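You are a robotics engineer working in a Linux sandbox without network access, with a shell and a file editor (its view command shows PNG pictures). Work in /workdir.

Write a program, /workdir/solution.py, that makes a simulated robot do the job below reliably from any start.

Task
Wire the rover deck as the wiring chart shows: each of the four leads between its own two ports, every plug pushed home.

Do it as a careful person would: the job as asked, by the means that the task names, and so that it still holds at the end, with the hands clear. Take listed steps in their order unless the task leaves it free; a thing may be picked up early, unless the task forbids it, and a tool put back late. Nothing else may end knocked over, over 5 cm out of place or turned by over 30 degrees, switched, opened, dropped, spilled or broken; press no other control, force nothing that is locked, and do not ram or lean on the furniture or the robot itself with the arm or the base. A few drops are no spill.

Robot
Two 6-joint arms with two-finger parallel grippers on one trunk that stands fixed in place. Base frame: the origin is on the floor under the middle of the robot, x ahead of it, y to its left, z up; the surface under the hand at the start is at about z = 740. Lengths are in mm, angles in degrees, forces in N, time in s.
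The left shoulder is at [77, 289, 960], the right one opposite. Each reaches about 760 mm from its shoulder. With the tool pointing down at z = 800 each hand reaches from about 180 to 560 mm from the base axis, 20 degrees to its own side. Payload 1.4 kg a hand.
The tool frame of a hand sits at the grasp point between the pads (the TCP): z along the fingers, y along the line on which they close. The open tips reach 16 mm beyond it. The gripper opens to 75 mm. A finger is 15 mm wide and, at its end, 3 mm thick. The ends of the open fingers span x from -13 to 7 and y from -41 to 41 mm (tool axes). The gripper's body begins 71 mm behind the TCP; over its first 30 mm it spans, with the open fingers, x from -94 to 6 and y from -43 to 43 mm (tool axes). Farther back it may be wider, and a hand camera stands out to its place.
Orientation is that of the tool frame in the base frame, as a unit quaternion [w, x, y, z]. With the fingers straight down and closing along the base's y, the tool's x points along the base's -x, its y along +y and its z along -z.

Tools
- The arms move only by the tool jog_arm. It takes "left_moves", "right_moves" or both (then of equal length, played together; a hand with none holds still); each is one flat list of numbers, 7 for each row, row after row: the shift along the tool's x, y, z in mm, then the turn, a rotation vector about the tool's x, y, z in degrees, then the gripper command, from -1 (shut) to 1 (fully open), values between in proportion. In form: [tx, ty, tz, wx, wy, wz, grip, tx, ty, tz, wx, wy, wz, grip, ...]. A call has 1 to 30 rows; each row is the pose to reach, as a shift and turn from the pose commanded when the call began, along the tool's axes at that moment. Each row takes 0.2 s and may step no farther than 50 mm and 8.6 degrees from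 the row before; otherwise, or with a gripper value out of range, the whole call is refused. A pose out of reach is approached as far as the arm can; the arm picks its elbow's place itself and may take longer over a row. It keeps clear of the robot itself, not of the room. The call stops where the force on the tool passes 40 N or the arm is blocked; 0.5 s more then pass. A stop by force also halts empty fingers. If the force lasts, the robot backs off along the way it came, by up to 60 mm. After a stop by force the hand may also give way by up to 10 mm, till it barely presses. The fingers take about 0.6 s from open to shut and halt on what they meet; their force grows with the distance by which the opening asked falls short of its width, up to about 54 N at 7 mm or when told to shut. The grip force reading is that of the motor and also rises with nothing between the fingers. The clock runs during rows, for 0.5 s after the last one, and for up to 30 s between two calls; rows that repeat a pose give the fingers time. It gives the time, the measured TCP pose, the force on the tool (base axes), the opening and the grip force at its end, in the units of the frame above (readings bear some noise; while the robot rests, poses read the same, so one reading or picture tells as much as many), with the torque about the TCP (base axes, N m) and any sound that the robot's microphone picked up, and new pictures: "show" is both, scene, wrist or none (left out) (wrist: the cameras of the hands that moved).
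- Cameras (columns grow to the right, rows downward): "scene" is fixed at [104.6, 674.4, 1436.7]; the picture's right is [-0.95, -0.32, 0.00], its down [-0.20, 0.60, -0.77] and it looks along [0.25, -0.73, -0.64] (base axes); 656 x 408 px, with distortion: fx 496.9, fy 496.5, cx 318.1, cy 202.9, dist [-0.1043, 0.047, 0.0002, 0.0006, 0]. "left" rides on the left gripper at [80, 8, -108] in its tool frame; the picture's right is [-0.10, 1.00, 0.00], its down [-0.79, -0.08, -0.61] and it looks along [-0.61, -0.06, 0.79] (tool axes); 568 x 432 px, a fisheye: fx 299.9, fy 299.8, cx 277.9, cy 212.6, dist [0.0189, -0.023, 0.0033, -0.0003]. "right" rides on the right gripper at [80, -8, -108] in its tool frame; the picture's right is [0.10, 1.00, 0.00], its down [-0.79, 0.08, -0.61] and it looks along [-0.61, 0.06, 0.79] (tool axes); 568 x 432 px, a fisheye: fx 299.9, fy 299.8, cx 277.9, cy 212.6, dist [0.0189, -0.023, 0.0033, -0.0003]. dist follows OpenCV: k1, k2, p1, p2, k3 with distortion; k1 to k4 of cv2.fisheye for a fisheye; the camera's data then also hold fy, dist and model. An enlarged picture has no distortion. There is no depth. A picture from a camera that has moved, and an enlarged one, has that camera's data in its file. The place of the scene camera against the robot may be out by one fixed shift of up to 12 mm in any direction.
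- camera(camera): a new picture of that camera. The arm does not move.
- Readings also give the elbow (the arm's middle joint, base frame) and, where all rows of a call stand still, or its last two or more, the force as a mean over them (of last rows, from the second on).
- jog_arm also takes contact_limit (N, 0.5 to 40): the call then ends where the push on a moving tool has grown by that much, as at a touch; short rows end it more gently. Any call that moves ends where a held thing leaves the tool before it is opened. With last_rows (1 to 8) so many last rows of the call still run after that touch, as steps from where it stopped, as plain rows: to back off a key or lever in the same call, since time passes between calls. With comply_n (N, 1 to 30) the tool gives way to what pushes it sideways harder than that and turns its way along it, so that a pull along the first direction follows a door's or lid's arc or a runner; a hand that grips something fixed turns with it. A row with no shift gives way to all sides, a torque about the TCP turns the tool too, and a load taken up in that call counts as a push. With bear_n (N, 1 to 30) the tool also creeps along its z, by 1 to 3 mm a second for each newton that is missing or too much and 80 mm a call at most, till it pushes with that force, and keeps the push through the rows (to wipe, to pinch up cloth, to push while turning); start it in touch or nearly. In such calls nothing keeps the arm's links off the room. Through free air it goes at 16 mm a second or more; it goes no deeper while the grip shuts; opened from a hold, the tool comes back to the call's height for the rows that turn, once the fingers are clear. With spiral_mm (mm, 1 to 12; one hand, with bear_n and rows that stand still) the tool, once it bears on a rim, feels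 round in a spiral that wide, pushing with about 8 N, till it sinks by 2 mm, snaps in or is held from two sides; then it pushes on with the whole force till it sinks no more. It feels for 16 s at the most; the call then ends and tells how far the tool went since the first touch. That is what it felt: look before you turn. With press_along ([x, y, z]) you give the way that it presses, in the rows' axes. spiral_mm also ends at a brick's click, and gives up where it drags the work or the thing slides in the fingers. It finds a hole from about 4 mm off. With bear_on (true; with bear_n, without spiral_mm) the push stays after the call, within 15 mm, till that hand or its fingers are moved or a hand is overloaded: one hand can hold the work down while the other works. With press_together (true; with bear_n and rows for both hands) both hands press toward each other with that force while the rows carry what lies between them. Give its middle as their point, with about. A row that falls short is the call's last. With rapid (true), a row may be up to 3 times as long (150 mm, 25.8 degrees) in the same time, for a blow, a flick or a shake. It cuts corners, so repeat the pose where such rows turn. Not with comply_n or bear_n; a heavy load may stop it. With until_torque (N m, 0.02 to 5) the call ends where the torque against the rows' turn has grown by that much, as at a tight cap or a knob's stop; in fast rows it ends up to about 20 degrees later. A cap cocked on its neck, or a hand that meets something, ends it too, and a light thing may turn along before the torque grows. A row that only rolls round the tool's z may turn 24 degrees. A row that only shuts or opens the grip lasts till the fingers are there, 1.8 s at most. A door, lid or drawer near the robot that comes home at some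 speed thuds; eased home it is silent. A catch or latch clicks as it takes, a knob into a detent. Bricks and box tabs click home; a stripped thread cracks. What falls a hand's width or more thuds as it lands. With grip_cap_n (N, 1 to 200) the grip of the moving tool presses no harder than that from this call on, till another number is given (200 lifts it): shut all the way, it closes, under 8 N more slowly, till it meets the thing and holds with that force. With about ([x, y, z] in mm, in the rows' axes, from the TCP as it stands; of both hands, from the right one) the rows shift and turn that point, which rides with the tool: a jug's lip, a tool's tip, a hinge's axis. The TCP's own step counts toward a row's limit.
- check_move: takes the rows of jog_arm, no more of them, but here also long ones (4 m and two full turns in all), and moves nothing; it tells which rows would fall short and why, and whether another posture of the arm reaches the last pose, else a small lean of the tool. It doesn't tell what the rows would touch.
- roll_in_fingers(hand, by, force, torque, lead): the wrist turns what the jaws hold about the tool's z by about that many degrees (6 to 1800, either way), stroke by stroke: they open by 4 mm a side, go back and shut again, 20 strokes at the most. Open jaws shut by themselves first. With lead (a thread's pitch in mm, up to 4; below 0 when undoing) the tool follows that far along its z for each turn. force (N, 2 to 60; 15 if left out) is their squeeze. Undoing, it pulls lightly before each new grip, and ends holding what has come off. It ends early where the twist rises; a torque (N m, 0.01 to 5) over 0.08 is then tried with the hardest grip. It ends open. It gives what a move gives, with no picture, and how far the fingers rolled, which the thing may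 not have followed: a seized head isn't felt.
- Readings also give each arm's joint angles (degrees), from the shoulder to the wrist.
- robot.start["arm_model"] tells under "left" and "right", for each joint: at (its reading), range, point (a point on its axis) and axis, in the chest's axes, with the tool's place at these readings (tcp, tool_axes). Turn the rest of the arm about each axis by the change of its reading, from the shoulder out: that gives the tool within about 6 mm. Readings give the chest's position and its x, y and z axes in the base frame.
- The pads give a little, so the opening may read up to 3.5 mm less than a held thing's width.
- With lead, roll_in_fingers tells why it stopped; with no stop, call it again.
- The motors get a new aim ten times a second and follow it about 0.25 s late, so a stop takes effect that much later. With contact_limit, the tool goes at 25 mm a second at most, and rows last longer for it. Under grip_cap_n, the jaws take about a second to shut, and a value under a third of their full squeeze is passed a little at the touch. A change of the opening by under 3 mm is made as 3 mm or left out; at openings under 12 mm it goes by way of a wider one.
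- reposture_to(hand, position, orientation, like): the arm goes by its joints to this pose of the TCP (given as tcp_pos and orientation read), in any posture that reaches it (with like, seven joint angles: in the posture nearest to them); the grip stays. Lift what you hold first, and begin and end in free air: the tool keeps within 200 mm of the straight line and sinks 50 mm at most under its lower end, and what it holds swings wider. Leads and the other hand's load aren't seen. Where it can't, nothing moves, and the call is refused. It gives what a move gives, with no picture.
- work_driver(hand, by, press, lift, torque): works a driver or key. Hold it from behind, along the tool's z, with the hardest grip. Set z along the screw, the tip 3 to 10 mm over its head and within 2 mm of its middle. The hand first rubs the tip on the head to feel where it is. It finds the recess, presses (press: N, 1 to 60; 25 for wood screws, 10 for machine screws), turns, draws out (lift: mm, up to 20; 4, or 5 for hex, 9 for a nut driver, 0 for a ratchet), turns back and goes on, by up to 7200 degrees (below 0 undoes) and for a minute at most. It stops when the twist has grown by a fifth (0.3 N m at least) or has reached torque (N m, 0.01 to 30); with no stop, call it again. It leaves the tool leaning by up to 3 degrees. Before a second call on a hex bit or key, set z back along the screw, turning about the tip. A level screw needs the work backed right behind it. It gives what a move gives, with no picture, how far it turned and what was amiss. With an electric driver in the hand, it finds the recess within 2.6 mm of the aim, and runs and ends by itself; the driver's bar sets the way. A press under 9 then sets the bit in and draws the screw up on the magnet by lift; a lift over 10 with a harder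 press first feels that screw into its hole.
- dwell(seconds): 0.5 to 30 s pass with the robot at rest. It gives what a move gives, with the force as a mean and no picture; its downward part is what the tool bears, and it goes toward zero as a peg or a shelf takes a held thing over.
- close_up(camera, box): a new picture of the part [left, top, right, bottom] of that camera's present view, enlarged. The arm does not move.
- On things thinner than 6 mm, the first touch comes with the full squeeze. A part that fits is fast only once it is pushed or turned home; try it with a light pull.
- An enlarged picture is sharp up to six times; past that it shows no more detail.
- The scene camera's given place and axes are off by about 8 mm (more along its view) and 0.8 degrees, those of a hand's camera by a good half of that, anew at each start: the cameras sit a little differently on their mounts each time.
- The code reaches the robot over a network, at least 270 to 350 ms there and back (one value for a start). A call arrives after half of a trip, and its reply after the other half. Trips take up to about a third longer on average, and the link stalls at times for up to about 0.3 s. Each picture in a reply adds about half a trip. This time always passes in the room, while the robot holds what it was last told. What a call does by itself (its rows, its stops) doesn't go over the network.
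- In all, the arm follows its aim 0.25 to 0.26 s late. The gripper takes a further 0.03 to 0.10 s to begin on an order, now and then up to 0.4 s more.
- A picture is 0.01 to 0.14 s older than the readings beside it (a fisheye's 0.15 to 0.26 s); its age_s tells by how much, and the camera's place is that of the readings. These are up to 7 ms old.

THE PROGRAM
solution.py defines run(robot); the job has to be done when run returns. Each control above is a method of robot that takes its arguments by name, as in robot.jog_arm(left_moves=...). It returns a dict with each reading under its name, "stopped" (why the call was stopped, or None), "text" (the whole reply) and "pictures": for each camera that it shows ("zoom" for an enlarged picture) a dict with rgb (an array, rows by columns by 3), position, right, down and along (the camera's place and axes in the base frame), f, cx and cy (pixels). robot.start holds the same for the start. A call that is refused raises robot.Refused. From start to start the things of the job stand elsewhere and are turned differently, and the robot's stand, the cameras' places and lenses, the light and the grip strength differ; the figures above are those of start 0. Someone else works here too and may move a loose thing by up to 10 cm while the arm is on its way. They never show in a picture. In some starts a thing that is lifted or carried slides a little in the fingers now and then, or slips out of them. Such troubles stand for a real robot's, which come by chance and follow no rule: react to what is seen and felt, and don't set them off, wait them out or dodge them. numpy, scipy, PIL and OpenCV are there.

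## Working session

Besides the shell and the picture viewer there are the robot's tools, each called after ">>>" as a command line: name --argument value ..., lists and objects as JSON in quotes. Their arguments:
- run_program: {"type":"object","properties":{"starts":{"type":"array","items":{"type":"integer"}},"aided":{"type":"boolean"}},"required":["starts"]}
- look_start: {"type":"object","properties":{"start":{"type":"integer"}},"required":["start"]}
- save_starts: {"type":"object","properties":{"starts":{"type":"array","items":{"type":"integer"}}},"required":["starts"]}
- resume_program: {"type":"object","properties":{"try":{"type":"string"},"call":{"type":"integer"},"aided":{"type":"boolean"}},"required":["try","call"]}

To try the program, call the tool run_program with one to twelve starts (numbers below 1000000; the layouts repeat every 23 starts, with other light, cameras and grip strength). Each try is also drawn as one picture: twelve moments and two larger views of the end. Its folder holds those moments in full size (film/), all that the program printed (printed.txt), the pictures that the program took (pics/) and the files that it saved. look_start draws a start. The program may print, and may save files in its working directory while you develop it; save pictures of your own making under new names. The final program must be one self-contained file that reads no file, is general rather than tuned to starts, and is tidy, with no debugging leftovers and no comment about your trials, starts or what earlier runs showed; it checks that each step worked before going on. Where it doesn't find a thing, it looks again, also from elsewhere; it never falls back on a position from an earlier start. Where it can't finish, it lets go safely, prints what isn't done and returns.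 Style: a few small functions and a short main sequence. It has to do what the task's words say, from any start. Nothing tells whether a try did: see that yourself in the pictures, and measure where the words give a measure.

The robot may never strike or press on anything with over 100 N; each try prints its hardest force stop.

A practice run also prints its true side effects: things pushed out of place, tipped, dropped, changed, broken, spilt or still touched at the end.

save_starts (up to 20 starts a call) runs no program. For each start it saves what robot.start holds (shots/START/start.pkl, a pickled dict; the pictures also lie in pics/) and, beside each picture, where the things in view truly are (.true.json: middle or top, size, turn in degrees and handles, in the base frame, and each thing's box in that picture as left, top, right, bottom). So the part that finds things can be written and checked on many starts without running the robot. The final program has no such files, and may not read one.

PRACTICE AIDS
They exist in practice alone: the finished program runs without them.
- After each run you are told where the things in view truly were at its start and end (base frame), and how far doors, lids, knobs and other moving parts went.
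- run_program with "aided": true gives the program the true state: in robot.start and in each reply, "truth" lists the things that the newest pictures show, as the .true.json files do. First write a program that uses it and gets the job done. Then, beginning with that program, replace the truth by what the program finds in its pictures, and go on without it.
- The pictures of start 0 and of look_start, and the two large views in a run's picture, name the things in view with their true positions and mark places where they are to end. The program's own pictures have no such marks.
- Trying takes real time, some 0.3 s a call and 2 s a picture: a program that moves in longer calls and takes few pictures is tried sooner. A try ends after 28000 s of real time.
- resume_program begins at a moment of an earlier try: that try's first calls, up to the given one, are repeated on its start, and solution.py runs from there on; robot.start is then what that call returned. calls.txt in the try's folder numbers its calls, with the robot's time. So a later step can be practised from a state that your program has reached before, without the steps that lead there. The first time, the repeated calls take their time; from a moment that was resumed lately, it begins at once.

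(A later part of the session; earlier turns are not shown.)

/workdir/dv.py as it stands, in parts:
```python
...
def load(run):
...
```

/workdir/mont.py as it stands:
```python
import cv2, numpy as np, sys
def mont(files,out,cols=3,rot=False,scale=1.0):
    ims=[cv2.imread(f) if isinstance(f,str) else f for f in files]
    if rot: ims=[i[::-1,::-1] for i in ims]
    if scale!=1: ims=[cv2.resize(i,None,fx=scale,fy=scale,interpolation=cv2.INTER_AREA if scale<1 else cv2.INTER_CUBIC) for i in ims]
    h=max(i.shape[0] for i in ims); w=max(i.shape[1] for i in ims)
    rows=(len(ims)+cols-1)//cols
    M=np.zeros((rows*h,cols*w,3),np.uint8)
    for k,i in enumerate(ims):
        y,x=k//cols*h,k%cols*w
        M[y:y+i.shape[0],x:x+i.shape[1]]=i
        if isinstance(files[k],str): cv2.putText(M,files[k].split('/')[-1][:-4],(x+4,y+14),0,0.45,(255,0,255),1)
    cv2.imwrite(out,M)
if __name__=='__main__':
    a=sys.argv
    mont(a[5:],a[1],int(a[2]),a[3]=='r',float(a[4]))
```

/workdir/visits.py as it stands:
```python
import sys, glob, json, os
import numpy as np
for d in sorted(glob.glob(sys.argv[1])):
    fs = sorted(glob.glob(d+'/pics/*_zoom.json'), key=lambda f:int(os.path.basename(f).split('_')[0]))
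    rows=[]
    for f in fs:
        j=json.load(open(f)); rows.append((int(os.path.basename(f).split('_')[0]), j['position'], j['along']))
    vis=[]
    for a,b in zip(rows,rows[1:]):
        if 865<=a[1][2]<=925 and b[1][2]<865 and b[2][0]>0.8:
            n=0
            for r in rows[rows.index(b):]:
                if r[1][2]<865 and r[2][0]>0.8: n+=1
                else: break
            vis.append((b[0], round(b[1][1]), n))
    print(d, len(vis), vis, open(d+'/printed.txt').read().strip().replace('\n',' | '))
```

View /workdir/v/chk064.png

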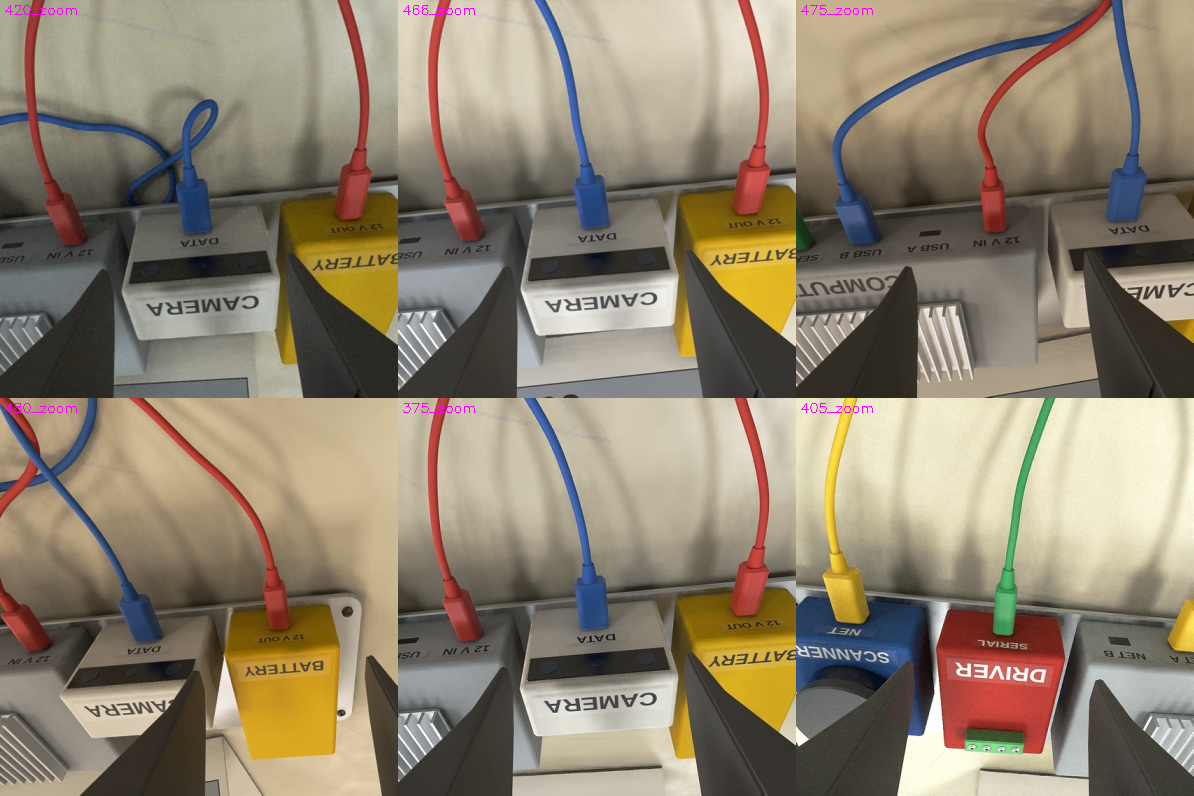

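>>> run_program --starts '[702,703,704,705,706,707,708,709,710,711,712]'

```text
start 702: the program ran to its end; ended at 786 s after 363 calls; force stops 0; side effects: none; picture: runs/065_start702/film.png
truly, at the start (base frame, mm): red deck lead middle [252.0, 186.0, 743.0]; red plug middle [282.0, 79.0, 746.0], turned -153.0 degrees; red plug middle [323.0, 99.0, 746.0], turned -153.0 degrees; blue deck lead middle [421.0, 227.0, 743.0]; blue plug middle [413.0, 116.0, 746.0], turned -172.0 degrees; blue plug middle [459.0, 123.0, 746.0], turned -172.0 degrees; green deck lead middle [399.0, -298.0, 743.0]; green plug middle [403.0, -184.0, 746.0], turned -14.0 degrees; green plug middle [447.0, -194.0, 746.0], turned -14.0 degrees; yellow deck lead middle [315.0, -236.0, 743.0]; yellow plug middle [275.0, -119.0, 747.0], turned 8.0 degrees; yellow plug middle [321.0, -113.0, 747.0], turned 8.0 degrees; wiring chart middle [739.0, -149.0, 873.0], turned -84.0 degrees; gps receiver middle [410.0, 470.0, 748.0], turned -90.0 degrees
truly, at the end (base frame, mm): red deck lead middle [365.0, 130.0, 760.0]; red plug middle [466.0, 49.0, 776.0], turned -88.0 degrees; red plug middle [466.0, 212.0, 776.0], turned -89.0 degrees; blue deck lead middle [364.0, 47.0, 758.0]; blue plug middle [466.0, -30.0, 776.0], turned -91.0 degrees; blue plug middle [466.0, 125.0, 776.0], turned -90.0 degrees; green deck lead middle [364.0, -148.0, 758.0]; green plug middle [468.0, -70.0, 776.0], turned -90.0 degrees; green plug middle [468.0, -222.0, 776.0], turned -90.0 degrees; yellow deck lead middle [358.0, -209.0, 758.0]; yellow plug middle [468.0, -110.0, 776.0], turned -90.0 degrees; yellow plug middle [468.0, -310.0, 776.0], turned -92.0 degrees; gps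 receiver middle [410.0, 470.0, 748.0], turned -90.0 degrees; teal mailer right inner wall middle [374.0, 567.0, 741.0], turned to 0.0 degrees (shut 90.0, open 0.0); teal mailer right wall top middle [374.0, 599.0, 741.0], turned to 0.0 degrees (shut 90.0, open 0.0); teal mailer right front ear middle [291.0, 641.0, 741.0], turned to -0.0 degrees (shut 90.0, open 0.0)
truly, parts that move: teal mailer right inner wall turns from 90 (shut) to 0 (open) degrees: 0 at the start, 0 to 0 on the way, 0 at the end; teal mailer right wall top turns from 90 (shut) to 0 (open) degrees: 0 at the start, 0 to 0 on the way, 0 at the end; teal mailer right front ear turns from 90 (shut) to 0 (open) degrees: -0 at the start, -0 to -0 on the way, -0 at the end; teal mailer right outer wall turns from 90 (shut) to 0 (open) degrees: -0 at the start, -0 to -0 on the way, -0 at the end
Trying again: the fingers did not close on the blue plug alone

start 703: the program ran to its end; ended at 1068 s after 497 calls; force stops 0; side effects: none; picture: runs/065_start703/film.png
truly, at the start (base frame, mm): red deck lead middle [356.0, 208.0, 744.0]; red plug middle [286.0, 121.0, 746.0], turned 156.0 degrees; red plug middle [329.0, 100.0, 746.0], turned 154.0 degrees; blue deck lead middle [380.0, 237.0, 746.0]; blue plug middle [414.0, 131.0, 746.0], turned -150.0 degrees; blue plug middle [453.0, 154.0, 746.0], turned -150.0 degrees; green deck lead middle [434.0, -225.0, 743.0]; green plug middle [417.0, -112.0, 746.0], turned -3.0 degrees; green plug middle [463.0, -115.0, 746.0], turned -3.0 degrees; yellow deck lead middle [339.0, -211.0, 743.0]; yellow plug middle [264.0, -113.0, 747.0], turned 27.0 degrees; yellow plug middle [305.0, -93.0, 747.0], turned 27.0 degrees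; gps receiver middle [410.0, 570.0, 748.0], turned -90.0 degrees
truly, at the end (base frame, mm): red deck lead middle [418.0, 251.0, 756.0]; red plug middle [466.0, 149.0, 776.0], turned -88.0 degrees; red plug middle [466.0, 312.0, 776.0], turned -89.0 degrees; blue deck lead middle [415.0, 200.0, 765.0]; blue plug middle [466.0, 71.0, 776.0], turned -92.0 degrees; blue plug middle [466.0, 225.0, 776.0], turned -89.0 degrees; green deck lead middle [364.0, -45.0, 759.0]; green plug middle [468.0, 30.0, 776.0], turned -90.0 degrees; green plug middle [468.0, -122.0, 776.0], turned -90.0 degrees; yellow deck lead middle [358.0, -110.0, 758.0]; yellow plug middle [468.0, -10.0, 776.0], turned -90.0 degrees; yellow plug middle [468.0, -210.0, 776.0], turned -91.0 degrees; gps receiver middle [410.0, 570.0, 748.0], turned -90.0 degrees; teal mailer right inner wall middle [374.0, 667.0, 741.0], turned to 0.0 degrees (shut 90.0, open 0.0); teal mailer right wall top middle [374.0, 699.0, 741.0], turned to 0.0 degrees (shut 90.0, open 0.0); teal mailer right front ear middle [291.0, 741.0, 741.0], turned to -0.0 degrees (shut 90.0, open 0.0)
truly, parts that move: teal mailer right inner wall turns from 90 (shut) to 0 (open) degrees: 0 at the start, 0 to 0 on the way, 0 at the end; teal mailer right wall top turns from 90 (shut) to 0 (open) degrees: 0 at the start, 0 to 0 on the way, 0 at the end; teal mailer right outer wall turns from 90 (shut) to 0 (open) degrees: -0 at the start, -0 to -0 on the way, -0 at the end; teal mailer right front ear turns from 90 (shut) to 0 (open) degrees: -0 at the start, -0 to -0 on the way, -0 at the end
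Trying again: the left arm can't reach that far
Trying again: the left arm can't reach that far
Trying again: the left arm can't reach that far
Trying again: the left arm can't reach that far

start 704: the program ran to its end; ended at 696 s after 327 calls; force stops 0; side effects: none; picture: runs/065_start704/film.png
truly, at the start (base frame, mm): red deck lead middle [362.0, 31.0, 743.0]; red plug middle [373.0, -80.0, 746.0], turned -163.0 degrees; red plug middle [417.0, -66.0, 746.0], turned -163.0 degrees; blue deck lead middle [430.0, 130.0, 743.0]; blue plug middle [413.0, 19.0, 746.0], turned -177.0 degrees; blue plug middle [459.0, 22.0, 746.0], turned -177.0 degrees; green deck lead middle [440.0, -276.0, 743.0]; green plug middle [449.0, -162.0, 746.0], turned -16.0 degrees; green plug middle [493.0, -175.0, 746.0], turned -16.0 degrees; yellow deck lead middle [336.0, -328.0, 743.0]; yellow plug middle [310.0, -208.0, 747.0], turned 1.0 degrees; yellow plug middle [356.0, -206.0, 747.0], turned 1.0 degrees
truly, at the end (base frame, mm): red deck lead middle [415.0, 74.0, 759.0]; red plug middle [516.0, 0.0, 776.0], turned -90.0 degrees; red plug middle [516.0, 162.0, 776.0], turned -89.0 degrees; blue deck lead middle [428.0, 23.0, 760.0]; blue plug middle [516.0, -80.0, 776.0], turned -91.0 degrees; blue plug middle [516.0, 75.0, 776.0], turned -90.0 degrees; green deck lead middle [414.0, -195.0, 759.0]; green plug middle [518.0, -120.0, 776.0], turned -90.0 degrees; green plug middle [518.0, -272.0, 776.0], turned -90.0 degrees; yellow deck lead middle [408.0, -260.0, 758.0]; yellow plug middle [518.0, -160.0, 776.0], turned -90.0 degrees; yellow plug middle [518.0, -360.0, 776.0], turned -91.0 degrees; gps receiver middle [460.0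, 420.0, 748.0], turned -90.0 degrees; teal mailer right inner wall middle [424.0, 517.0, 741.0], turned to 0.0 degrees (shut 90.0, open 0.0); teal mailer right wall top middle [424.0, 549.0, 741.0], turned to 0.0 degrees (shut 90.0, open 0.0); teal mailer right front ear middle [341.0, 591.0, 741.0], turned to -0.0 degrees (shut 90.0, open 0.0)
truly, parts that move: teal mailer right inner wall turns from 90 (shut) to 0 (open) degrees: 0 at the start, 0 to 0 on the way, 0 at the end; teal mailer right wall top turns from 90 (shut) to 0 (open) degrees: 0 at the start, 0 to 0 on the way, 0 at the end; teal mailer right front ear turns from 90 (shut) to 0 (open) degrees: -0 at the start, -0 to -0 on the way, -0 at the end; teal mailer right outer wall turns from 90 (shut) to 0 (open) degrees: -0 at the start, -0 to -0 on the way, -0 at the end

start 705: the program ran to its end; ended at 742 s after 329 calls; force stops 0; side effects: none; picture: runs/065_start705/film.png
truly, at the start (base frame, mm): red deck lead middle [438.0, 107.0, 743.0]; red plug middle [414.0, 14.0, 746.0], turned 154.0 degrees; red plug middle [456.0, -6.0, 746.0], turned 154.0 degrees; blue deck lead middle [498.0, 201.0, 743.0]; blue plug middle [458.0, 97.0, 746.0], turned 171.0 degrees; blue plug middle [503.0, 90.0, 746.0], turned 171.0 degrees; green deck lead middle [480.0, -203.0, 743.0]; green plug middle [421.0, -105.0, 746.0], turned 19.0 degrees; green plug middle [465.0, -90.0, 746.0], turned 19.0 degrees; yellow deck lead middle [374.0, -172.0, 743.0]; yellow plug middle [315.0, -64.0, 747.0], turned 18.0 degrees; yellow plug middle [359.0, -50.0, 747.0], turned 18.0 degrees
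truly, at the end (base frame, mm): red deck lead middle [422.0, 161.0, 759.0]; red plug middle [516.0, 100.0, 776.0], turned -90.0 degrees; red plug middle [516.0, 262.0, 776.0], turned -90.0 degrees; blue deck lead middle [423.0, 121.0, 759.0]; blue plug middle [516.0, 21.0, 776.0], turned -91.0 degrees; blue plug middle [516.0, 175.0, 776.0], turned -90.0 degrees; green deck lead middle [414.0, -98.0, 758.0]; green plug middle [518.0, -20.0, 776.0], turned -90.0 degrees; green plug middle [518.0, -172.0, 776.0], turned -90.0 degrees; yellow deck lead middle [408.0, -160.0, 758.0]; yellow plug middle [518.0, -60.0, 776.0], turned -90.0 degrees; yellow plug middle [518.0, -260.0, 776.0], turned -91.0 degrees; gps receiver middle [460.0, 520.0, 748.0], turned -90.0 degrees; teal mailer right inner wall middle [423.0, 617.0, 741.0], turned to 0.0 degrees (shut 90.0, open 0.0); teal mailer right wall top middle [423.0, 649.0, 741.0], turned to 0.0 degrees (shut 90.0, open 0.0); teal mailer right front ear middle [341.0, 691.0, 741.0], turned to -0.0 degrees (shut 90.0, open 0.0)
truly, parts that move: teal mailer right inner wall turns from 90 (shut) to 0 (open) degrees: 0 at the start, 0 to 0 on the way, 0 at the end; teal mailer right wall top turns from 90 (shut) to 0 (open) degrees: 0 at the start, 0 to 0 on the way, 0 at the end; teal mailer right front ear turns from 90 (shut) to 0 (open) degrees: -0 at the start, -0 to -0 on the way, -0 at the end

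start 706: the program ran to its end; ended at 698 s after 328 calls; force stops 0; side effects: none; picture: runs/065_start706/film.png
truly, at the start (base frame, mm): red deck lead middle [272.0, 155.0, 743.0]; red plug middle [244.0, 47.0, 746.0], turned 177.0 degrees; red plug middle [290.0, 45.0, 746.0], turned 177.0 degrees; blue deck lead middle [359.0, 251.0, 743.0]; blue plug middle [382.0, 142.0, 746.0], turned -156.0 degrees; blue plug middle [424.0, 161.0, 746.0], turned -156.0 degrees; green deck lead middle [453.0, -113.0, 743.0]; green plug middle [398.0, -13.0, 746.0], turned 17.0 degrees; green plug middle [442.0, 1.0, 746.0], turned 17.0 degrees; yellow deck lead middle [279.0, -201.0, 743.0]; yellow plug middle [266.0, -79.0, 747.0], turned -5.0 degrees; yellow plug middle [312.0, -82.0, 747.0], turned -5.0 degrees
truly, at the end (base frame, mm): red deck lead middle [365.0, 181.0, 759.0]; red plug middle [466.0, 100.0, 776.0], turned -91.0 degrees; red plug middle [466.0, 262.0, 776.0], turned -90.0 degrees; blue deck lead middle [364.0, 99.0, 758.0]; blue plug middle [466.0, 20.0, 776.0], turned -90.0 degrees; blue plug middle [466.0, 175.0, 776.0], turned -89.0 degrees; green deck lead middle [363.0, -95.0, 759.0]; green plug middle [468.0, -20.0, 776.0], turned -90.0 degrees; green plug middle [468.0, -172.0, 776.0], turned -90.0 degrees; yellow deck lead middle [358.0, -160.0, 758.0]; yellow plug middle [468.0, -60.0, 776.0], turned -90.0 degrees; yellow plug middle [468.0, -260.0, 776.0], turned -90.0 degrees; gps receiver middle [410.0, 520.0, 748.0], turned -90.0 degrees; teal mailer right inner wall middle [373.0, 617.0, 741.0], turned to 0.0 degrees (shut 90.0, open 0.0); teal mailer right wall top middle [373.0, 649.0, 741.0],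 turned to 0.0 degrees (shut 90.0, open 0.0); teal mailer right front ear middle [291.0, 691.0, 741.0], turned to -0.0 degrees (shut 90.0, open 0.0)
truly, parts that move: teal mailer right inner wall turns from 90 (shut) to 0 (open) degrees: 0 at the start, 0 to 0 on the way, 0 at the end; teal mailer right wall top turns from 90 (shut) to 0 (open) degrees: 0 at the start, 0 to 0 on the way, 0 at the end; teal mailer right front ear turns from 90 (shut) to 0 (open) degrees: -0 at the start, -0 to -0 on the way, -0 at the end; teal mailer right outer wall turns from 90 (shut) to 0 (open) degrees: -0 at the start, -0 to -0 on the way, -0 at the end; teal mailer right back ear turns from 90 (shut) to 0 (open) degrees: 0 at the start, 0 to 0 on the way, 0 at the end

start 707: the program ran to its end; ended at 680 s after 327 calls; force stops 0; side effects: none; picture: runs/065_start707/film.png
truly, at the start (base frame, mm): red deck lead middle [301.0, 285.0, 743.0]; red plug middle [341.0, 181.0, 746.0], turned -147.0 degrees; red plug middle [379.0, 206.0, 746.0], turned -147.0 degrees; blue deck lead middle [494.0, 205.0, 743.0]; blue plug middle [435.0, 110.0, 746.0], turned 160.0 degrees; blue plug middle [478.0, 95.0, 746.0], turned 160.0 degrees; green deck lead middle [440.0, -99.0, 743.0]; green plug middle [443.0, 15.0, 746.0], turned -13.0 degrees; green plug middle [488.0, 4.0, 746.0], turned -13.0 degrees; yellow deck lead middle [306.0, -251.0, 743.0]; yellow plug middle [316.0, -128.0, 747.0], turned -15.0 degrees; yellow plug middle [360.0, -140.0, 747.0], turned -15.0 degrees; gps receiver middle [460.0, 520.0, 748.0], turned -90.0 degrees; teal mailer right inner wall middle [423.0, 617.0, 741.0], turned to 0.0 degrees (shut 90.0, open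 0.0); teal mailer right front ear middle [341.0, 691.0, 741.0], turned to -0.0 degrees (shut 90.0, open 0.0); teal mailer right wall top middle [423.0, 649.0, 741.0], turned to 0.0 degrees (shut 90.0, open 0.0)
truly, at the end (base frame, mm): red deck lead middle [414.0, 180.0, 759.0]; red plug middle [516.0, 100.0, 776.0], turned -89.0 degrees; red plug middle [516.0, 262.0, 776.0], turned -89.0 degrees; blue deck lead middle [414.0, 97.0, 758.0]; blue plug middle [516.0, 20.0, 776.0], turned -90.0 degrees; blue plug middle [516.0, 175.0, 776.0], turned -89.0 degrees; green deck lead middle [413.0, -95.0, 759.0]; green plug middle [518.0, -20.0, 776.0], turned -90.0 degrees; green plug middle [518.0, -172.0, 776.0], turned -90.0 degrees; yellow deck lead middle [408.0, -160.0, 758.0]; yellow plug middle [518.0, -60.0, 776.0], turned -90.0 degrees; yellow plug middle [518.0, -260.0, 776.0], turned -90.0 degrees; gps receiver middle [460.0, 520.0, 748.0], turned -90.0 degrees; teal mailer right inner wall middle [423.0, 617.0, 741.0], turned to 0.0 degrees (shut 90.0, open 0.0); teal mailer right wall top middle [423.0, 649.0, 741.0], turned to 0.0 degrees (shut 90.0, open 0.0); teal mailer right front ear middle [341.0, 691.0, 741.0], turned to -0.0 degrees (shut 90.0, open 0.0)
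truly, parts that move: teal mailer right inner wall turns from 90 (shut) to 0 (open) degrees: 0 at the start, 0 to 0 on the way, 0 at the end; teal mailer right front ear turns from 90 (shut) to 0 (open) degrees: -0 at the start, -0 to -0 on the way, -0 at the end; teal mailer right wall top turns from 90 (shut) to 0 (open) degrees: 0 at the start, 0 to 0 on the way, 0 at the end

start 708: the program ran to its end; ended at 797 s after 357 calls; force stops 0; side effects: none; picture: runs/065_start708/film.png
truly, at the start (base frame, mm): red deck lead middle [312.0, 280.0, 743.0]; red plug middle [319.0, 169.0, 746.0], turned -165.0 degrees; red plug middle [363.0, 181.0, 746.0], turned -165.0 degrees; blue deck lead middle [493.0, 203.0, 743.0]; blue plug middle [417.0, 121.0, 746.0], turned 149.0 degrees; blue plug middle [457.0, 97.0, 746.0], turned 149.0 degrees; green deck lead middle [530.0, -104.0, 743.0]; green plug middle [458.0, -16.0, 746.0], turned 28.0 degrees; green plug middle [499.0, 5.0, 746.0], turned 28.0 degrees; yellow deck lead middle [267.0, -114.0, 740.0]; yellow plug middle [311.0, 1.0, 747.0], turned -32.0 degrees; yellow plug middle [350.0, -23.0, 747.0], turned -32.0 degrees
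truly, at the end (base frame, mm): red deck lead middle [415.0, 231.0, 759.0]; red plug middle [516.0, 150.0, 776.0], turned -90.0 degrees; red plug middle [516.0, 312.0, 776.0], turned -89.0 degrees; blue deck lead middle [453.0, 175.0, 762.0]; blue plug middle [516.0, 70.0, 776.0], turned 91.0 degrees; blue plug middle [516.0, 225.0, 776.0], turned -89.0 degrees; green deck lead middle [427.0, -45.0, 759.0]; green plug middle [518.0, -122.0, 776.0], turned -90.0 degrees; green plug middle [518.0, 30.0, 776.0], turned -90.0 degrees; yellow deck lead middle [408.0, -110.0, 757.0]; yellow plug middle [518.0, -10.0, 776.0], turned -91.0 degrees; yellow plug middle [518.0, -210.0, 776.0], turned -90.0 degrees; gps receiver middle [460.0, 570.0, 748.0], turned -90.0 degrees; teal mailer right inner wall middle [424.0, 667.0, 741.0], turned to 0.0 degrees (shut 90.0, open 0.0); teal mailer right wall top middle [424.0, 699.0, 741.0], turned to 0.0 degrees (shut 90.0, open 0.0)
truly, parts that move: teal mailer right inner wall turns from 90 (shut) to 0 (open) degrees: 0 at the start, 0 to 0 on the way, 0 at the end; teal mailer right wall top turns from 90 (shut) to 0 (open) degrees: 0 at the start, 0 to 0 on the way, 0 at the end

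start 709: the program ran to its end; ended at 720 s after 339 calls; force stops 0; side effects: none; picture: runs/065_start709/film.png
truly, at the start (base frame, mm): red deck lead middle [304.0, 281.0, 743.0]; red plug middle [338.0, 174.0, 746.0], turned -150.0 degrees; red plug middle [378.0, 197.0, 746.0], turned -150.0 degrees; blue deck lead middle [478.0, 204.0, 743.0]; blue plug middle [431.0, 103.0, 746.0], turned 167.0 degrees; blue plug middle [476.0, 93.0, 746.0], turned 167.0 degrees; green deck lead middle [442.0, -152.0, 744.0]; green plug middle [473.0, -43.0, 746.0], turned -27.0 degrees; green plug middle [513.0, -63.0, 746.0], turned -28.0 degrees; yellow deck lead middle [382.0, -186.0, 744.0]; yellow plug middle [312.0, -80.0, 747.0], turned 24.0 degrees; yellow plug middle [357.0, -71.0, 747.0], turned 26.0 degrees
truly, at the end (base frame, mm): red deck lead middle [414.0, 181.0, 759.0]; red plug middle [516.0, 100.0, 776.0], turned -90.0 degrees; red plug middle [516.0, 262.0, 776.0], turned -89.0 degrees; blue deck lead middle [414.0, 98.0, 758.0]; blue plug middle [516.0, 20.0, 776.0], turned -90.0 degrees; blue plug middle [516.0, 175.0, 776.0], turned -90.0 degrees; green deck lead middle [440.0, -124.0, 765.0]; green plug middle [518.0, -20.0, 776.0], turned 91.0 degrees; green plug middle [519.0, -172.0, 776.0], turned 90.0 degrees; yellow deck lead middle [414.0, -148.0, 761.0]; yellow plug middle [518.0, -59.0, 776.0], turned -91.0 degrees; yellow plug middle [518.0, -260.0, 776.0], turned -91.0 degrees; gps receiver middle [460.0, 520.0, 748.0], turned -90.0 degrees; teal mailer right inner wall middle [423.0, 617.0, 741.0], turned to 0.0 degrees (shut 90.0, open 0.0); teal mailer right wall top middle [423.0, 649.0, 741.0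], turned to 0.0 degrees (shut 90.0, open 0.0); teal mailer right front ear middle [341.0, 691.0, 741.0], turned to -0.0 degrees (shut 90.0, open 0.0)
truly, parts that move: teal mailer right inner wall turns from 90 (shut) to 0 (open) degrees: 0 at the start, 0 to 0 on the way, 0 at the end; teal mailer right wall top turns from 90 (shut) to 0 (open) degrees: 0 at the start, 0 to 0 on the way, 0 at the end; teal mailer right front ear turns from 90 (shut) to 0 (open) degrees: -0 at the start, -0 to -0 on the way, -0 at the end; teal mailer right outer wall turns from 90 (shut) to 0 (open) degrees: -0 at the start, -0 to -0 on the way, -0 at the end

start 710: the program ran to its end; ended at 725 s after 340 calls; force stops 0; side effects: none; picture: runs/065_start710/film.png
truly, at the start (base frame, mm): red deck lead middle [276.0, 28.0, 743.0]; red plug middle [283.0, -83.0, 746.0], turned -165.0 degrees; red plug middle [327.0, -71.0, 746.0], turned -165.0 degrees; blue deck lead middle [378.0, 45.0, 743.0]; blue plug middle [373.0, -66.0, 746.0], turned -171.0 degrees; blue plug middle [418.0, -59.0, 746.0], turned -171.0 degrees; green deck lead middle [396.0, -296.0, 743.0]; green plug middle [404.0, -182.0, 746.0], turned -16.0 degrees; green plug middle [448.0, -194.0, 746.0], turned -16.0 degrees; yellow deck lead middle [252.0, -290.0, 743.0]; yellow plug middle [271.0, -169.0, 747.0], turned -20.0 degrees; yellow plug middle [314.0, -184.0, 747.0], turned -20.0 degrees
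truly, at the end (base frame, mm): red deck lead middle [365.0, 80.0, 759.0]; red plug middle [466.0, 0.0, 776.0], turned -89.0 degrees; red plug middle [466.0, 162.0, 776.0], turned -89.0 degrees; blue deck lead middle [364.0, -3.0, 758.0]; blue plug middle [466.0, -80.0, 776.0], turned -91.0 degrees; blue plug middle [466.0, 75.0, 776.0], turned -89.0 degrees; green deck lead middle [363.0, -196.0, 759.0]; green plug middle [468.0, -120.0, 776.0], turned -90.0 degrees; green plug middle [468.0, -272.0, 776.0], turned -90.0 degrees; yellow deck lead middle [358.0, -259.0, 758.0]; yellow plug middle [468.0, -160.0, 776.0], turned -90.0 degrees; yellow plug middle [468.0, -360.0, 776.0], turned -92.0 degrees; gps receiver middle [410.0, 420.0, 748.0], turned -90.0 degrees; teal mailer right inner wall middle [374.0, 517.0, 741.0], turned to 0.0 degrees (shut 90.0, open 0.0); teal mailer right wall top middle [374.0, 549.0, 741.0], turned to 0.0 degrees (shut 90.0, open 0.0); teal mailer right front ear middle [291.0, 591.0, 741.0], turned to -0.0 degrees (shut 90.0, open 0.0)
truly, parts that move: teal mailer right inner wall turns from 90 (shut) to 0 (open) degrees: 0 at the start, 0 to 0 on the way, 0 at the end; teal mailer right wall top turns from 90 (shut) to 0 (open) degrees: 0 at the start, 0 to 0 on the way, 0 at the end; teal mailer right front ear turns from 90 (shut) to 0 (open) degrees: -0 at the start, -0 to -0 on the way, -0 at the end; teal mailer right outer wall turns from 90 (shut) to 0 (open) degrees: -0 at the start, -0 to -0 on the way, -0 at the end

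start 711: the program ran to its end; ended at 754 s after 361 calls; force stops 0; side effects: none; picture: runs/065_start711/film.png
truly, at the start (base frame, mm): red deck lead middle [396.0, 159.0, 743.0]; red plug middle [337.0, 64.0, 746.0], turned 160.0 degrees; red plug middle [380.0, 48.0, 746.0], turned 160.0 degrees; blue deck lead middle [483.0, 121.0, 743.0]; blue plug middle [453.0, 13.0, 746.0], turned 176.0 degrees; blue plug middle [499.0, 10.0, 746.0], turned 176.0 degrees; green deck lead middle [440.0, -247.0, 743.0]; green plug middle [448.0, -134.0, 746.0], turned -16.0 degrees; green plug middle [492.0, -146.0, 746.0], turned -16.0 degrees; yellow deck lead middle [326.0, -173.0, 743.0]; yellow plug middle [328.0, -50.0, 747.0], turned -12.0 degrees; yellow plug middle [373.0, -59.0, 747.0], turned -12.0 degrees
truly, at the end (base frame, mm): red deck lead middle [414.0, 181.0, 759.0]; red plug middle [516.0, 100.0, 776.0], turned -90.0 degrees; red plug middle [516.0, 262.0, 776.0], turned -89.0 degrees; blue deck lead middle [427.0, 97.0, 760.0]; blue plug middle [516.0, 175.0, 776.0], turned -89.0 degrees; blue plug middle [516.0, 20.0, 776.0], turned -90.0 degrees; green deck lead middle [414.0, -98.0, 758.0]; green plug middle [518.0, -20.0, 776.0], turned -90.0 degrees; green plug middle [519.0, -172.0, 776.0], turned -90.0 degrees; yellow deck lead middle [408.0, -159.0, 758.0]; yellow plug middle [518.0, -60.0, 776.0], turned -90.0 degrees; yellow plug middle [518.0, -259.0, 776.0], turned -91.0 degrees; gps receiver middle [460.0, 520.0, 748.0], turned -90.0 degrees; teal mailer right inner wall middle [423.0, 617.0, 741.0], turned to 0.0 degrees (shut 90.0, open 0.0); teal mailer right wall top middle [423.0, 649.0, 741.0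], turned to 0.0 degrees (shut 90.0, open 0.0); teal mailer right front ear middle [341.0, 691.0, 741.0], turned to -0.0 degrees (shut 90.0, open 0.0)
truly, parts that move: teal mailer right inner wall turns from 90 (shut) to 0 (open) degrees: 0 at the start, 0 to 0 on the way, 0 at the end; teal mailer right wall top turns from 90 (shut) to 0 (open) degrees: 0 at the start, 0 to 0 on the way, 0 at the end; teal mailer right front ear turns from 90 (shut) to 0 (open) degrees: -0 at the start, -0 to -0 on the way, -0 at the end; teal mailer right outer wall turns from 90 (shut) to 0 (open) degrees: -0 at the start, -0 to -0 on the way, -0 at the end
Trying again: the blue plug sits badly in the fingers

start 712: the program ran to its end; ended at 745 s after 359 calls; force stops 0; side effects: none; picture: runs/065_start712/film.png
truly, at the start (base frame, mm): red deck lead middle [417.0, 136.0, 743.0]; red plug middle [366.0, 38.0, 746.0], turned 163.0 degrees; red plug middle [410.0, 24.0, 746.0], turned 163.0 degrees; blue deck lead middle [458.0, 286.0, 743.0]; blue plug middle [466.0, 174.0, 746.0], turned -164.0 degrees; blue plug middle [510.0, 187.0, 746.0], turned -164.0 degrees; green deck lead middle [463.0, -169.0, 743.0]; green plug middle [427.0, -60.0, 746.0], turned 7.0 degrees; green plug middle [472.0, -55.0, 746.0], turned 7.0 degrees; yellow deck lead middle [289.0, -173.0, 742.0]; yellow plug middle [330.0, -57.0, 747.0], turned -30.0 degrees; yellow plug middle [369.0, -81.0, 747.0], turned -30.0 degrees
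truly, at the end (base frame, mm): red deck lead middle [415.0, 180.0, 758.0]; red plug middle [516.0, 100.0, 776.0], turned -90.0 degrees; red plug middle [516.0, 262.0, 776.0], turned -90.0 degrees; blue deck lead middle [414.0, 98.0, 759.0]; blue plug middle [516.0, 20.0, 776.0], turned -90.0 degrees; blue plug middle [516.0, 175.0, 776.0], turned -90.0 degrees; green deck lead middle [413.0, -96.0, 758.0]; green plug middle [518.0, -20.0, 776.0], turned -90.0 degrees; green plug middle [518.0, -172.0, 776.0], turned -90.0 degrees; yellow deck lead middle [408.0, -160.0, 758.0]; yellow plug middle [518.0, -60.0, 776.0], turned -90.0 degrees; yellow plug middle [518.0, -260.0, 776.0], turned -90.0 degrees; gps receiver middle [460.0, 520.0, 748.0], turned -90.0 degrees; teal mailer right inner wall middle [423.0, 617.0, 741.0], turned to 0.0 degrees (shut 90.0, open 0.0); teal mailer right wall top middle [423.0, 649.0, 741.0], turned to 0.0 degrees (shut 90.0, open 0.0); teal mailer right front ear middle [341.0, 691.0, 741.0], turned to -0.0 degrees (shut 90.0, open 0.0)
truly, parts that move: teal mailer right inner wall turns from 90 (shut) to 0 (open) degrees: 0 at the start, 0 to 0 on the way, 0 at the end; teal mailer right wall top turns from 90 (shut) to 0 (open) degrees: 0 at the start, 0 to 0 on the way, 0 at the end; teal mailer right front ear turns from 90 (shut) to 0 (open) degrees: -0 at the start, -0 to -0 on the way, -0 at the end; teal mailer right outer wall turns from 90 (shut) to 0 (open) degrees: -0 at the start, -0 to -0 on the way, -0 at the end
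Trying again: the fingers did not close on the blue plug alone
```

```bash
cd /workdir && python3 visits.py 'runs/065_start*' && md5sum solution.py runs/065_start703/solution.py runs/064_start690/solution.py
```

```text
runs/065_start702 8 [(81, 216, 1), (123, -316, 2), (193, -31, 2), (236, 129, 2), (272, -231, 4), (311, -82, 2), (346, -120, 2), (383, 51, 2)] Trying again: the fingers did not close on the blue plug alone
runs/065_start703 8 [(82, 314, 1), (124, -222, 2), (214, 224, 2), (259, 14, 2), (296, -135, 3), (336, 73, 2), (372, -25, 1), (523, 152, 2)] Trying again: the left arm can't reach that far | Trying again: the left arm can't reach that far | Trying again: the left arm can't reach that far | Trying again: the left arm can't reach that far
runs/065_start704 8 [(80, 174, 1), (122, -360, 1), (160, 86, 1), (195, -274, 3), (237, -68, 2), (271, -121, 2), (307, -163, 2), (345, 11, 1)] 
runs/065_start705 8 [(81, 267, 2), (126, -264, 3), (169, 184, 2), (209, -176, 2), (245, 24, 2), (281, -26, 2), (316, -66, 1), (350, 107, 1)] 
runs/065_start706 8 [(80, 271, 2), (123, -271, 1), (160, 182, 3), (202, -184, 2), (238, 27, 1), (271, -29, 3), (308, -70, 2), (347, 108, 1)] 
runs/065_start707 8 [(81, 273, 2), (124, -263, 1), (162, 191, 2), (203, -176, 2), (239, 31, 2), (275, -22, 1), (307, -64, 2), (344, 113, 2)] 
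runs/065_start708 8 [(80, 317, 2), (124, -222, 1), (162, 233, 1), (228, -135, 3), (269, 77, 2), (305, 17, 2), (342, -23, 2), (378, 157, 1)] 
runs/065_start709 8 [(81, 264, 2), (126, -265, 3), (169, 184, 3), (215, -176, 2), (251, 28, 1), (285, -20, 2), (323, -59, 2), (359, 106, 1)] 
runs/065_start710 8 [(88, 178, 1), (128, -369, 1), (167, 96, 2), (205, -122, 3), (247, -279, 3), (290, -80, 1), (323, -164, 2), (359, 20, 2)] 
runs/065_start711 8 [(85, 267, 1), (126, -266, 2), (201, 185, 2), (239, -180, 3), (279, 31, 1), (311, -30, 2), (344, -70, 2), (378, 110, 2)] Trying again: the blue plug sits badly in the fingers
runs/065_start712 8 [(84, 272, 1), (124, -272, 1), (188, 27, 2), (232, 184, 2), (269, -184, 2), (305, -31, 3), (341, -70, 2), (377, 108, 2)] Trying again: the fingers did not close on the blue plug alone
47184dc0e124c5079161ca80714d95f4  solution.py
47184dc0e124c5079161ca80714d95f4  runs/065_start703/solution.py
47184dc0e124c5079161ca80714d95f4  runs/064_start690/solution.py
```

View /workdir/runs/065_start703/film.png

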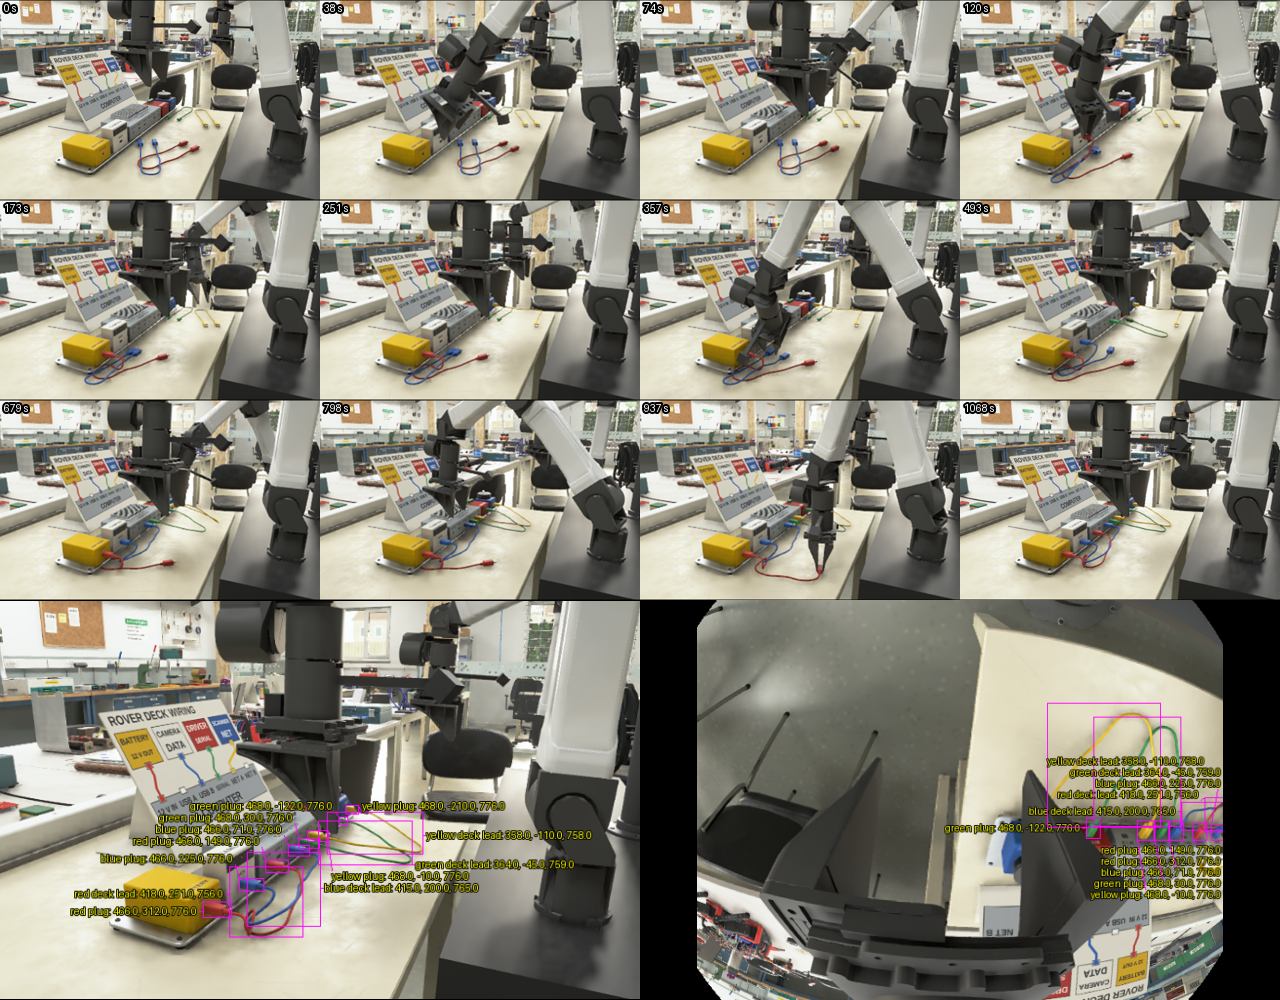

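```bash
cd /workdir && sed -n 340,470p runs/065_start703/calls.txt | awk '{printf "%s:%s ", $1, $4} END {print ""}'; python3 - <<'EOF'
import glob, json, os
import numpy as np
fs=sorted(glob.glob('/workdir/runs/065_start703/pics/*.json'), key=lambda f:int(os.path.basename(f).split('_')[0]))
for f in fs:
    n=int(os.path.basename(f).split('_')[0])
    if 375<=n<=525:
        j=json.load(open(f)); print(os.path.basename(f), np.round(j['position']), np.round(j['along'],2))
EOF
```

```text
340:check_move 341:check_move 342:jog_arm 343:jog_arm 344:close_up 345:jog_arm 346:close_up 347:jog_arm 348:jog_arm 349:jog_arm 350:jog_arm 351:close_up 352:jog_arm 353:close_up 354:jog_arm 355:close_up 356:jog_arm 357:camera 358:close_up 359:check_move 360:jog_arm 361:close_up 362:check_move 363:check_move 364:jog_arm 365:jog_arm 366:close_up 367:jog_arm 368:close_up 369:jog_arm 370:jog_arm 371:jog_arm 372:jog_arm 373:close_up 374:jog_arm 375:close_up 376:jog_arm 377:close_up 378:jog_arm 379:camera 380:close_up 381:check_move 382:jog_arm 383:close_up 384:check_move 385:check_move 386:jog_arm 387:jog_arm 388:close_up 389:jog_arm 390:close_up 391:jog_arm 392:jog_arm 393:jog_arm 394:jog_arm 395:close_up 396:jog_arm 397:close_up 398:jog_arm 399:close_up 400:jog_arm 401:camera 402:close_up 403:check_move 404:jog_arm 405:close_up 406:check_move 407:check_move 408:jog_arm 409:jog_arm 410:close_up 411:jog_arm 412:close_up 413:jog_arm 414:jog_arm 415:jog_arm 416:jog_arm 417:close_up 418:jog_arm 419:close_up 420:jog_arm 421:close_up 422:jog_arm 423:camera 424:close_up 425:check_move 426:jog_arm 427:close_up 428:check_move 429:check_move 430:jog_arm 431:jog_arm 432:close_up 433:jog_arm 434:close_up 435:jog_arm 436:jog_arm 437:jog_arm 438:jog_arm 439:jog_arm 440:jog_arm 441:jog_arm 442:jog_arm 443:close_up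 444:jog_arm 445:close_up 446:jog_arm 447:camera 448:close_up 449:check_move 450:jog_arm 451:close_up 452:check_move 453:check_move 454:jog_arm 455:jog_arm 456:close_up 457:jog_arm 458:close_up 459:jog_arm 460:jog_arm 461:jog_arm 462:close_up 463:jog_arm 464:jog_arm 465:close_up 466:jog_arm 467:jog_arm 468:close_up 469:jog_arm 470:jog_arm 
380_zoom.json [352. -26. 939.] [ 0.82  0.07 -0.57]
384_left.json [ 263.  286. 1032.] [ 0.59 -0.04 -0.81]
385_zoom.json [ 263.  286. 1032.] [ 0.59 -0.04 -0.81]
388_zoom.json [328. 228. 970.] [ 0.36 -0.04 -0.93]
393_zoom.json [381. 359. 839.] [-0.42 -0.85 -0.31]
395_zoom.json [381. 358. 811.] [-0.42 -0.85 -0.3 ]
400_zoom.json [370. 155. 958.] [ 0.7  -0.04 -0.71]
403_zoom.json [369. 321. 953.] [ 0.7  -0.04 -0.72]
405_zoom.json [369. 154. 956.] [ 0.7  -0.04 -0.71]
407_left.json [ 261.  285. 1032.] [ 0.59 -0.04 -0.81]
408_zoom.json [ 260.  285. 1032.] [ 0.58 -0.04 -0.81]
411_zoom.json [328. 230. 971.] [ 0.36 -0.04 -0.93]
416_zoom.json [382. 359. 840.] [-0.42 -0.85 -0.31]
418_zoom.json [380. 358. 811.] [-0.42 -0.85 -0.31]
424_zoom.json [369. 156. 956.] [ 0.69 -0.04 -0.72]
426_zoom.json [372. 318. 951.] [ 0.69 -0.04 -0.72]
428_zoom.json [368. 152. 957.] [ 0.69 -0.05 -0.72]
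430_left.json [ 262.  285. 1032.] [ 0.59 -0.04 -0.81]
431_zoom.json [ 262.  285. 1032.] [ 0.59 -0.04 -0.81]
434_zoom.json [329. 231. 971.] [ 0.36 -0.04 -0.93]
439_zoom.json [383. 357. 849.] [-0.41 -0.83 -0.38]
441_zoom.json [382. 357. 819.] [-0.41 -0.84 -0.37]
447_zoom.json [369. 155. 957.] [ 0.7  -0.04 -0.72]
449_zoom.json [369. 320. 953.] [ 0.69 -0.04 -0.72]
451_zoom.json [368. 152. 959.] [ 0.7  -0.04 -0.72]
453_left.json [ 259.  285. 1031.] [ 0.59 -0.04 -0.81]
454_zoom.json [ 259.  285. 1031.] [ 0.59 -0.04 -0.81]
457_zoom.json [329. 229. 970.] [ 0.36 -0.03 -0.93]
462_zoom.json [383. 357. 849.] [-0.41 -0.83 -0.38]
464_zoom.json [380. 358. 820.] [-0.41 -0.83 -0.37]
470_zoom.json [369. 155. 957.] [ 0.7  -0.04 -0.72]
472_zoom.json [370. 318. 954.] [ 0.69 -0.04 -0.72]
474_zoom.json [368. 152. 957.] [ 0.69 -0.05 -0.72]
476_left.json [ 262.  284. 1032.] [ 0.58 -0.04 -0.81]
477_zoom.json [ 262.  284. 1032.] [ 0.58 -0.04 -0.81]
480_zoom.json [328. 229. 972.] [ 0.36 -0.04 -0.93]
485_zoom.json [385. 288. 897.] [-0.49 -0.4  -0.77]
487_zoom.json [385. 290. 868.] [-0.49 -0.39 -0.78]
497_zoom.json [370. 319. 956.] [ 0.7  -0.04 -0.71]
499_zoom.json [369. 156. 956.] [ 0.7  -0.05 -0.72]
501_left.json [ 262.  286. 1031.] [ 0.59 -0.04 -0.81]
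502_zoom.json [ 262.  286. 1031.] [ 0.59 -0.04 -0.81]
505_zoom.json [292. 241. 971.] [ 0.35 -0.04 -0.94]
510_zoom.json [322. 379. 840.] [-0.26 -0.91 -0.31]
512_zoom.json [321. 379. 812.] [-0.26 -0.92 -0.31]
516_zoom.json [328. 378. 847.] [-0.25 -0.92 -0.31]
520_zoom.json [307. 152. 886.] [ 0.94 -0.02 -0.35]
523_zoom.json [316. 152. 829.] [ 0.94 -0.02 -0.33]
```

```bash
cd /workdir && python3 - <<'EOF'
import glob, json, os
import numpy as np
from mont import mont
fs=sorted(glob.glob('/workdir/runs/064_start694/pics/*_zoom.json'), key=lambda f:int(os.path.basename(f).split('_')[0]))
sel=[]
for f in fs:
    n=int(os.path.basename(f).split('_')[0])
    if 198<=n<=250:
        j=json.load(open(f)); print(os.path.basename(f), np.round(j['position']), np.round(j['along'],2)); sel.append(f[:-4]+'png')
mont(sel[:20],'/workdir/v/s694.png',5,False,0.48)
EOF
sed -n 178,228p runs/064_start694/calls.txt | awk '{printf "%s:%s ", $1, $4} END {print ""}'; grep -n -E "open\(|import os|pickle|truth|\.json|\.npy" solution.py; echo "grep done"
```

```text
198_zoom.json [ 308. -223.  911.] [ 0.87  0.02 -0.48]
202_zoom.json [ 317. -225.  862.] [ 0.87  0.02 -0.5 ]
207_zoom.json [ 334. -224.  861.] [ 0.87  0.03 -0.5 ]
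210_zoom.json [ 336. -224.  864.] [ 0.85  0.03 -0.52]
212_zoom.json [ 337. -226.  865.] [ 0.85  0.03 -0.53]
214_zoom.json [ 334. -228.  860.] [ 0.87  0.04 -0.49]
216_zoom.json [ 334. -227.  862.] [ 0.87  0.04 -0.5 ]
218_zoom.json [ 335. -227.  862.] [ 0.87  0.04 -0.5 ]
220_zoom.json [ 332. -227.  858.] [ 0.89  0.04 -0.46]
227_zoom.json [ 363. -224.  953.] [ 0.75  0.02 -0.67]
229_zoom.json [ 304. -222.  898.] [ 0.93  0.02 -0.37]
233_zoom.json [ 318. -222.  829.] [ 0.97  0.02 -0.26]
239_zoom.json [ 321. -224.  828.] [ 0.97  0.02 -0.26]
241_zoom.json [ 322. -225.  829.] [ 0.97  0.03 -0.26]
249_zoom.json [ 362. -224.  954.] [ 0.74  0.02 -0.67]
178:close_up 179:jog_arm 180:close_up 181:jog_arm 182:close_up 183:jog_arm 184:close_up 185:jog_arm 186:jog_arm 187:jog_arm 188:reposture_to 189:jog_arm 190:close_up 191:jog_arm 192:close_up 193:jog_arm 194:jog_arm 195:jog_arm 196:close_up 197:jog_arm 198:jog_arm 199:jog_arm 200:jog_arm 201:close_up 202:jog_arm 203:close_up 204:jog_arm 205:jog_arm 206:jog_arm 207:jog_arm 208:reposture_to 209:jog_arm 210:close_up 211:jog_arm 212:reposture_to 213:jog_arm 214:camera 215:close_up 216:check_move 217:jog_arm 218:close_up 219:jog_arm 220:check_move 221:check_move 222:jog_arm 223:jog_arm 224:close_up 225:jog_arm 226:close_up 227:jog_arm 228:jog_arm 
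grep done
```

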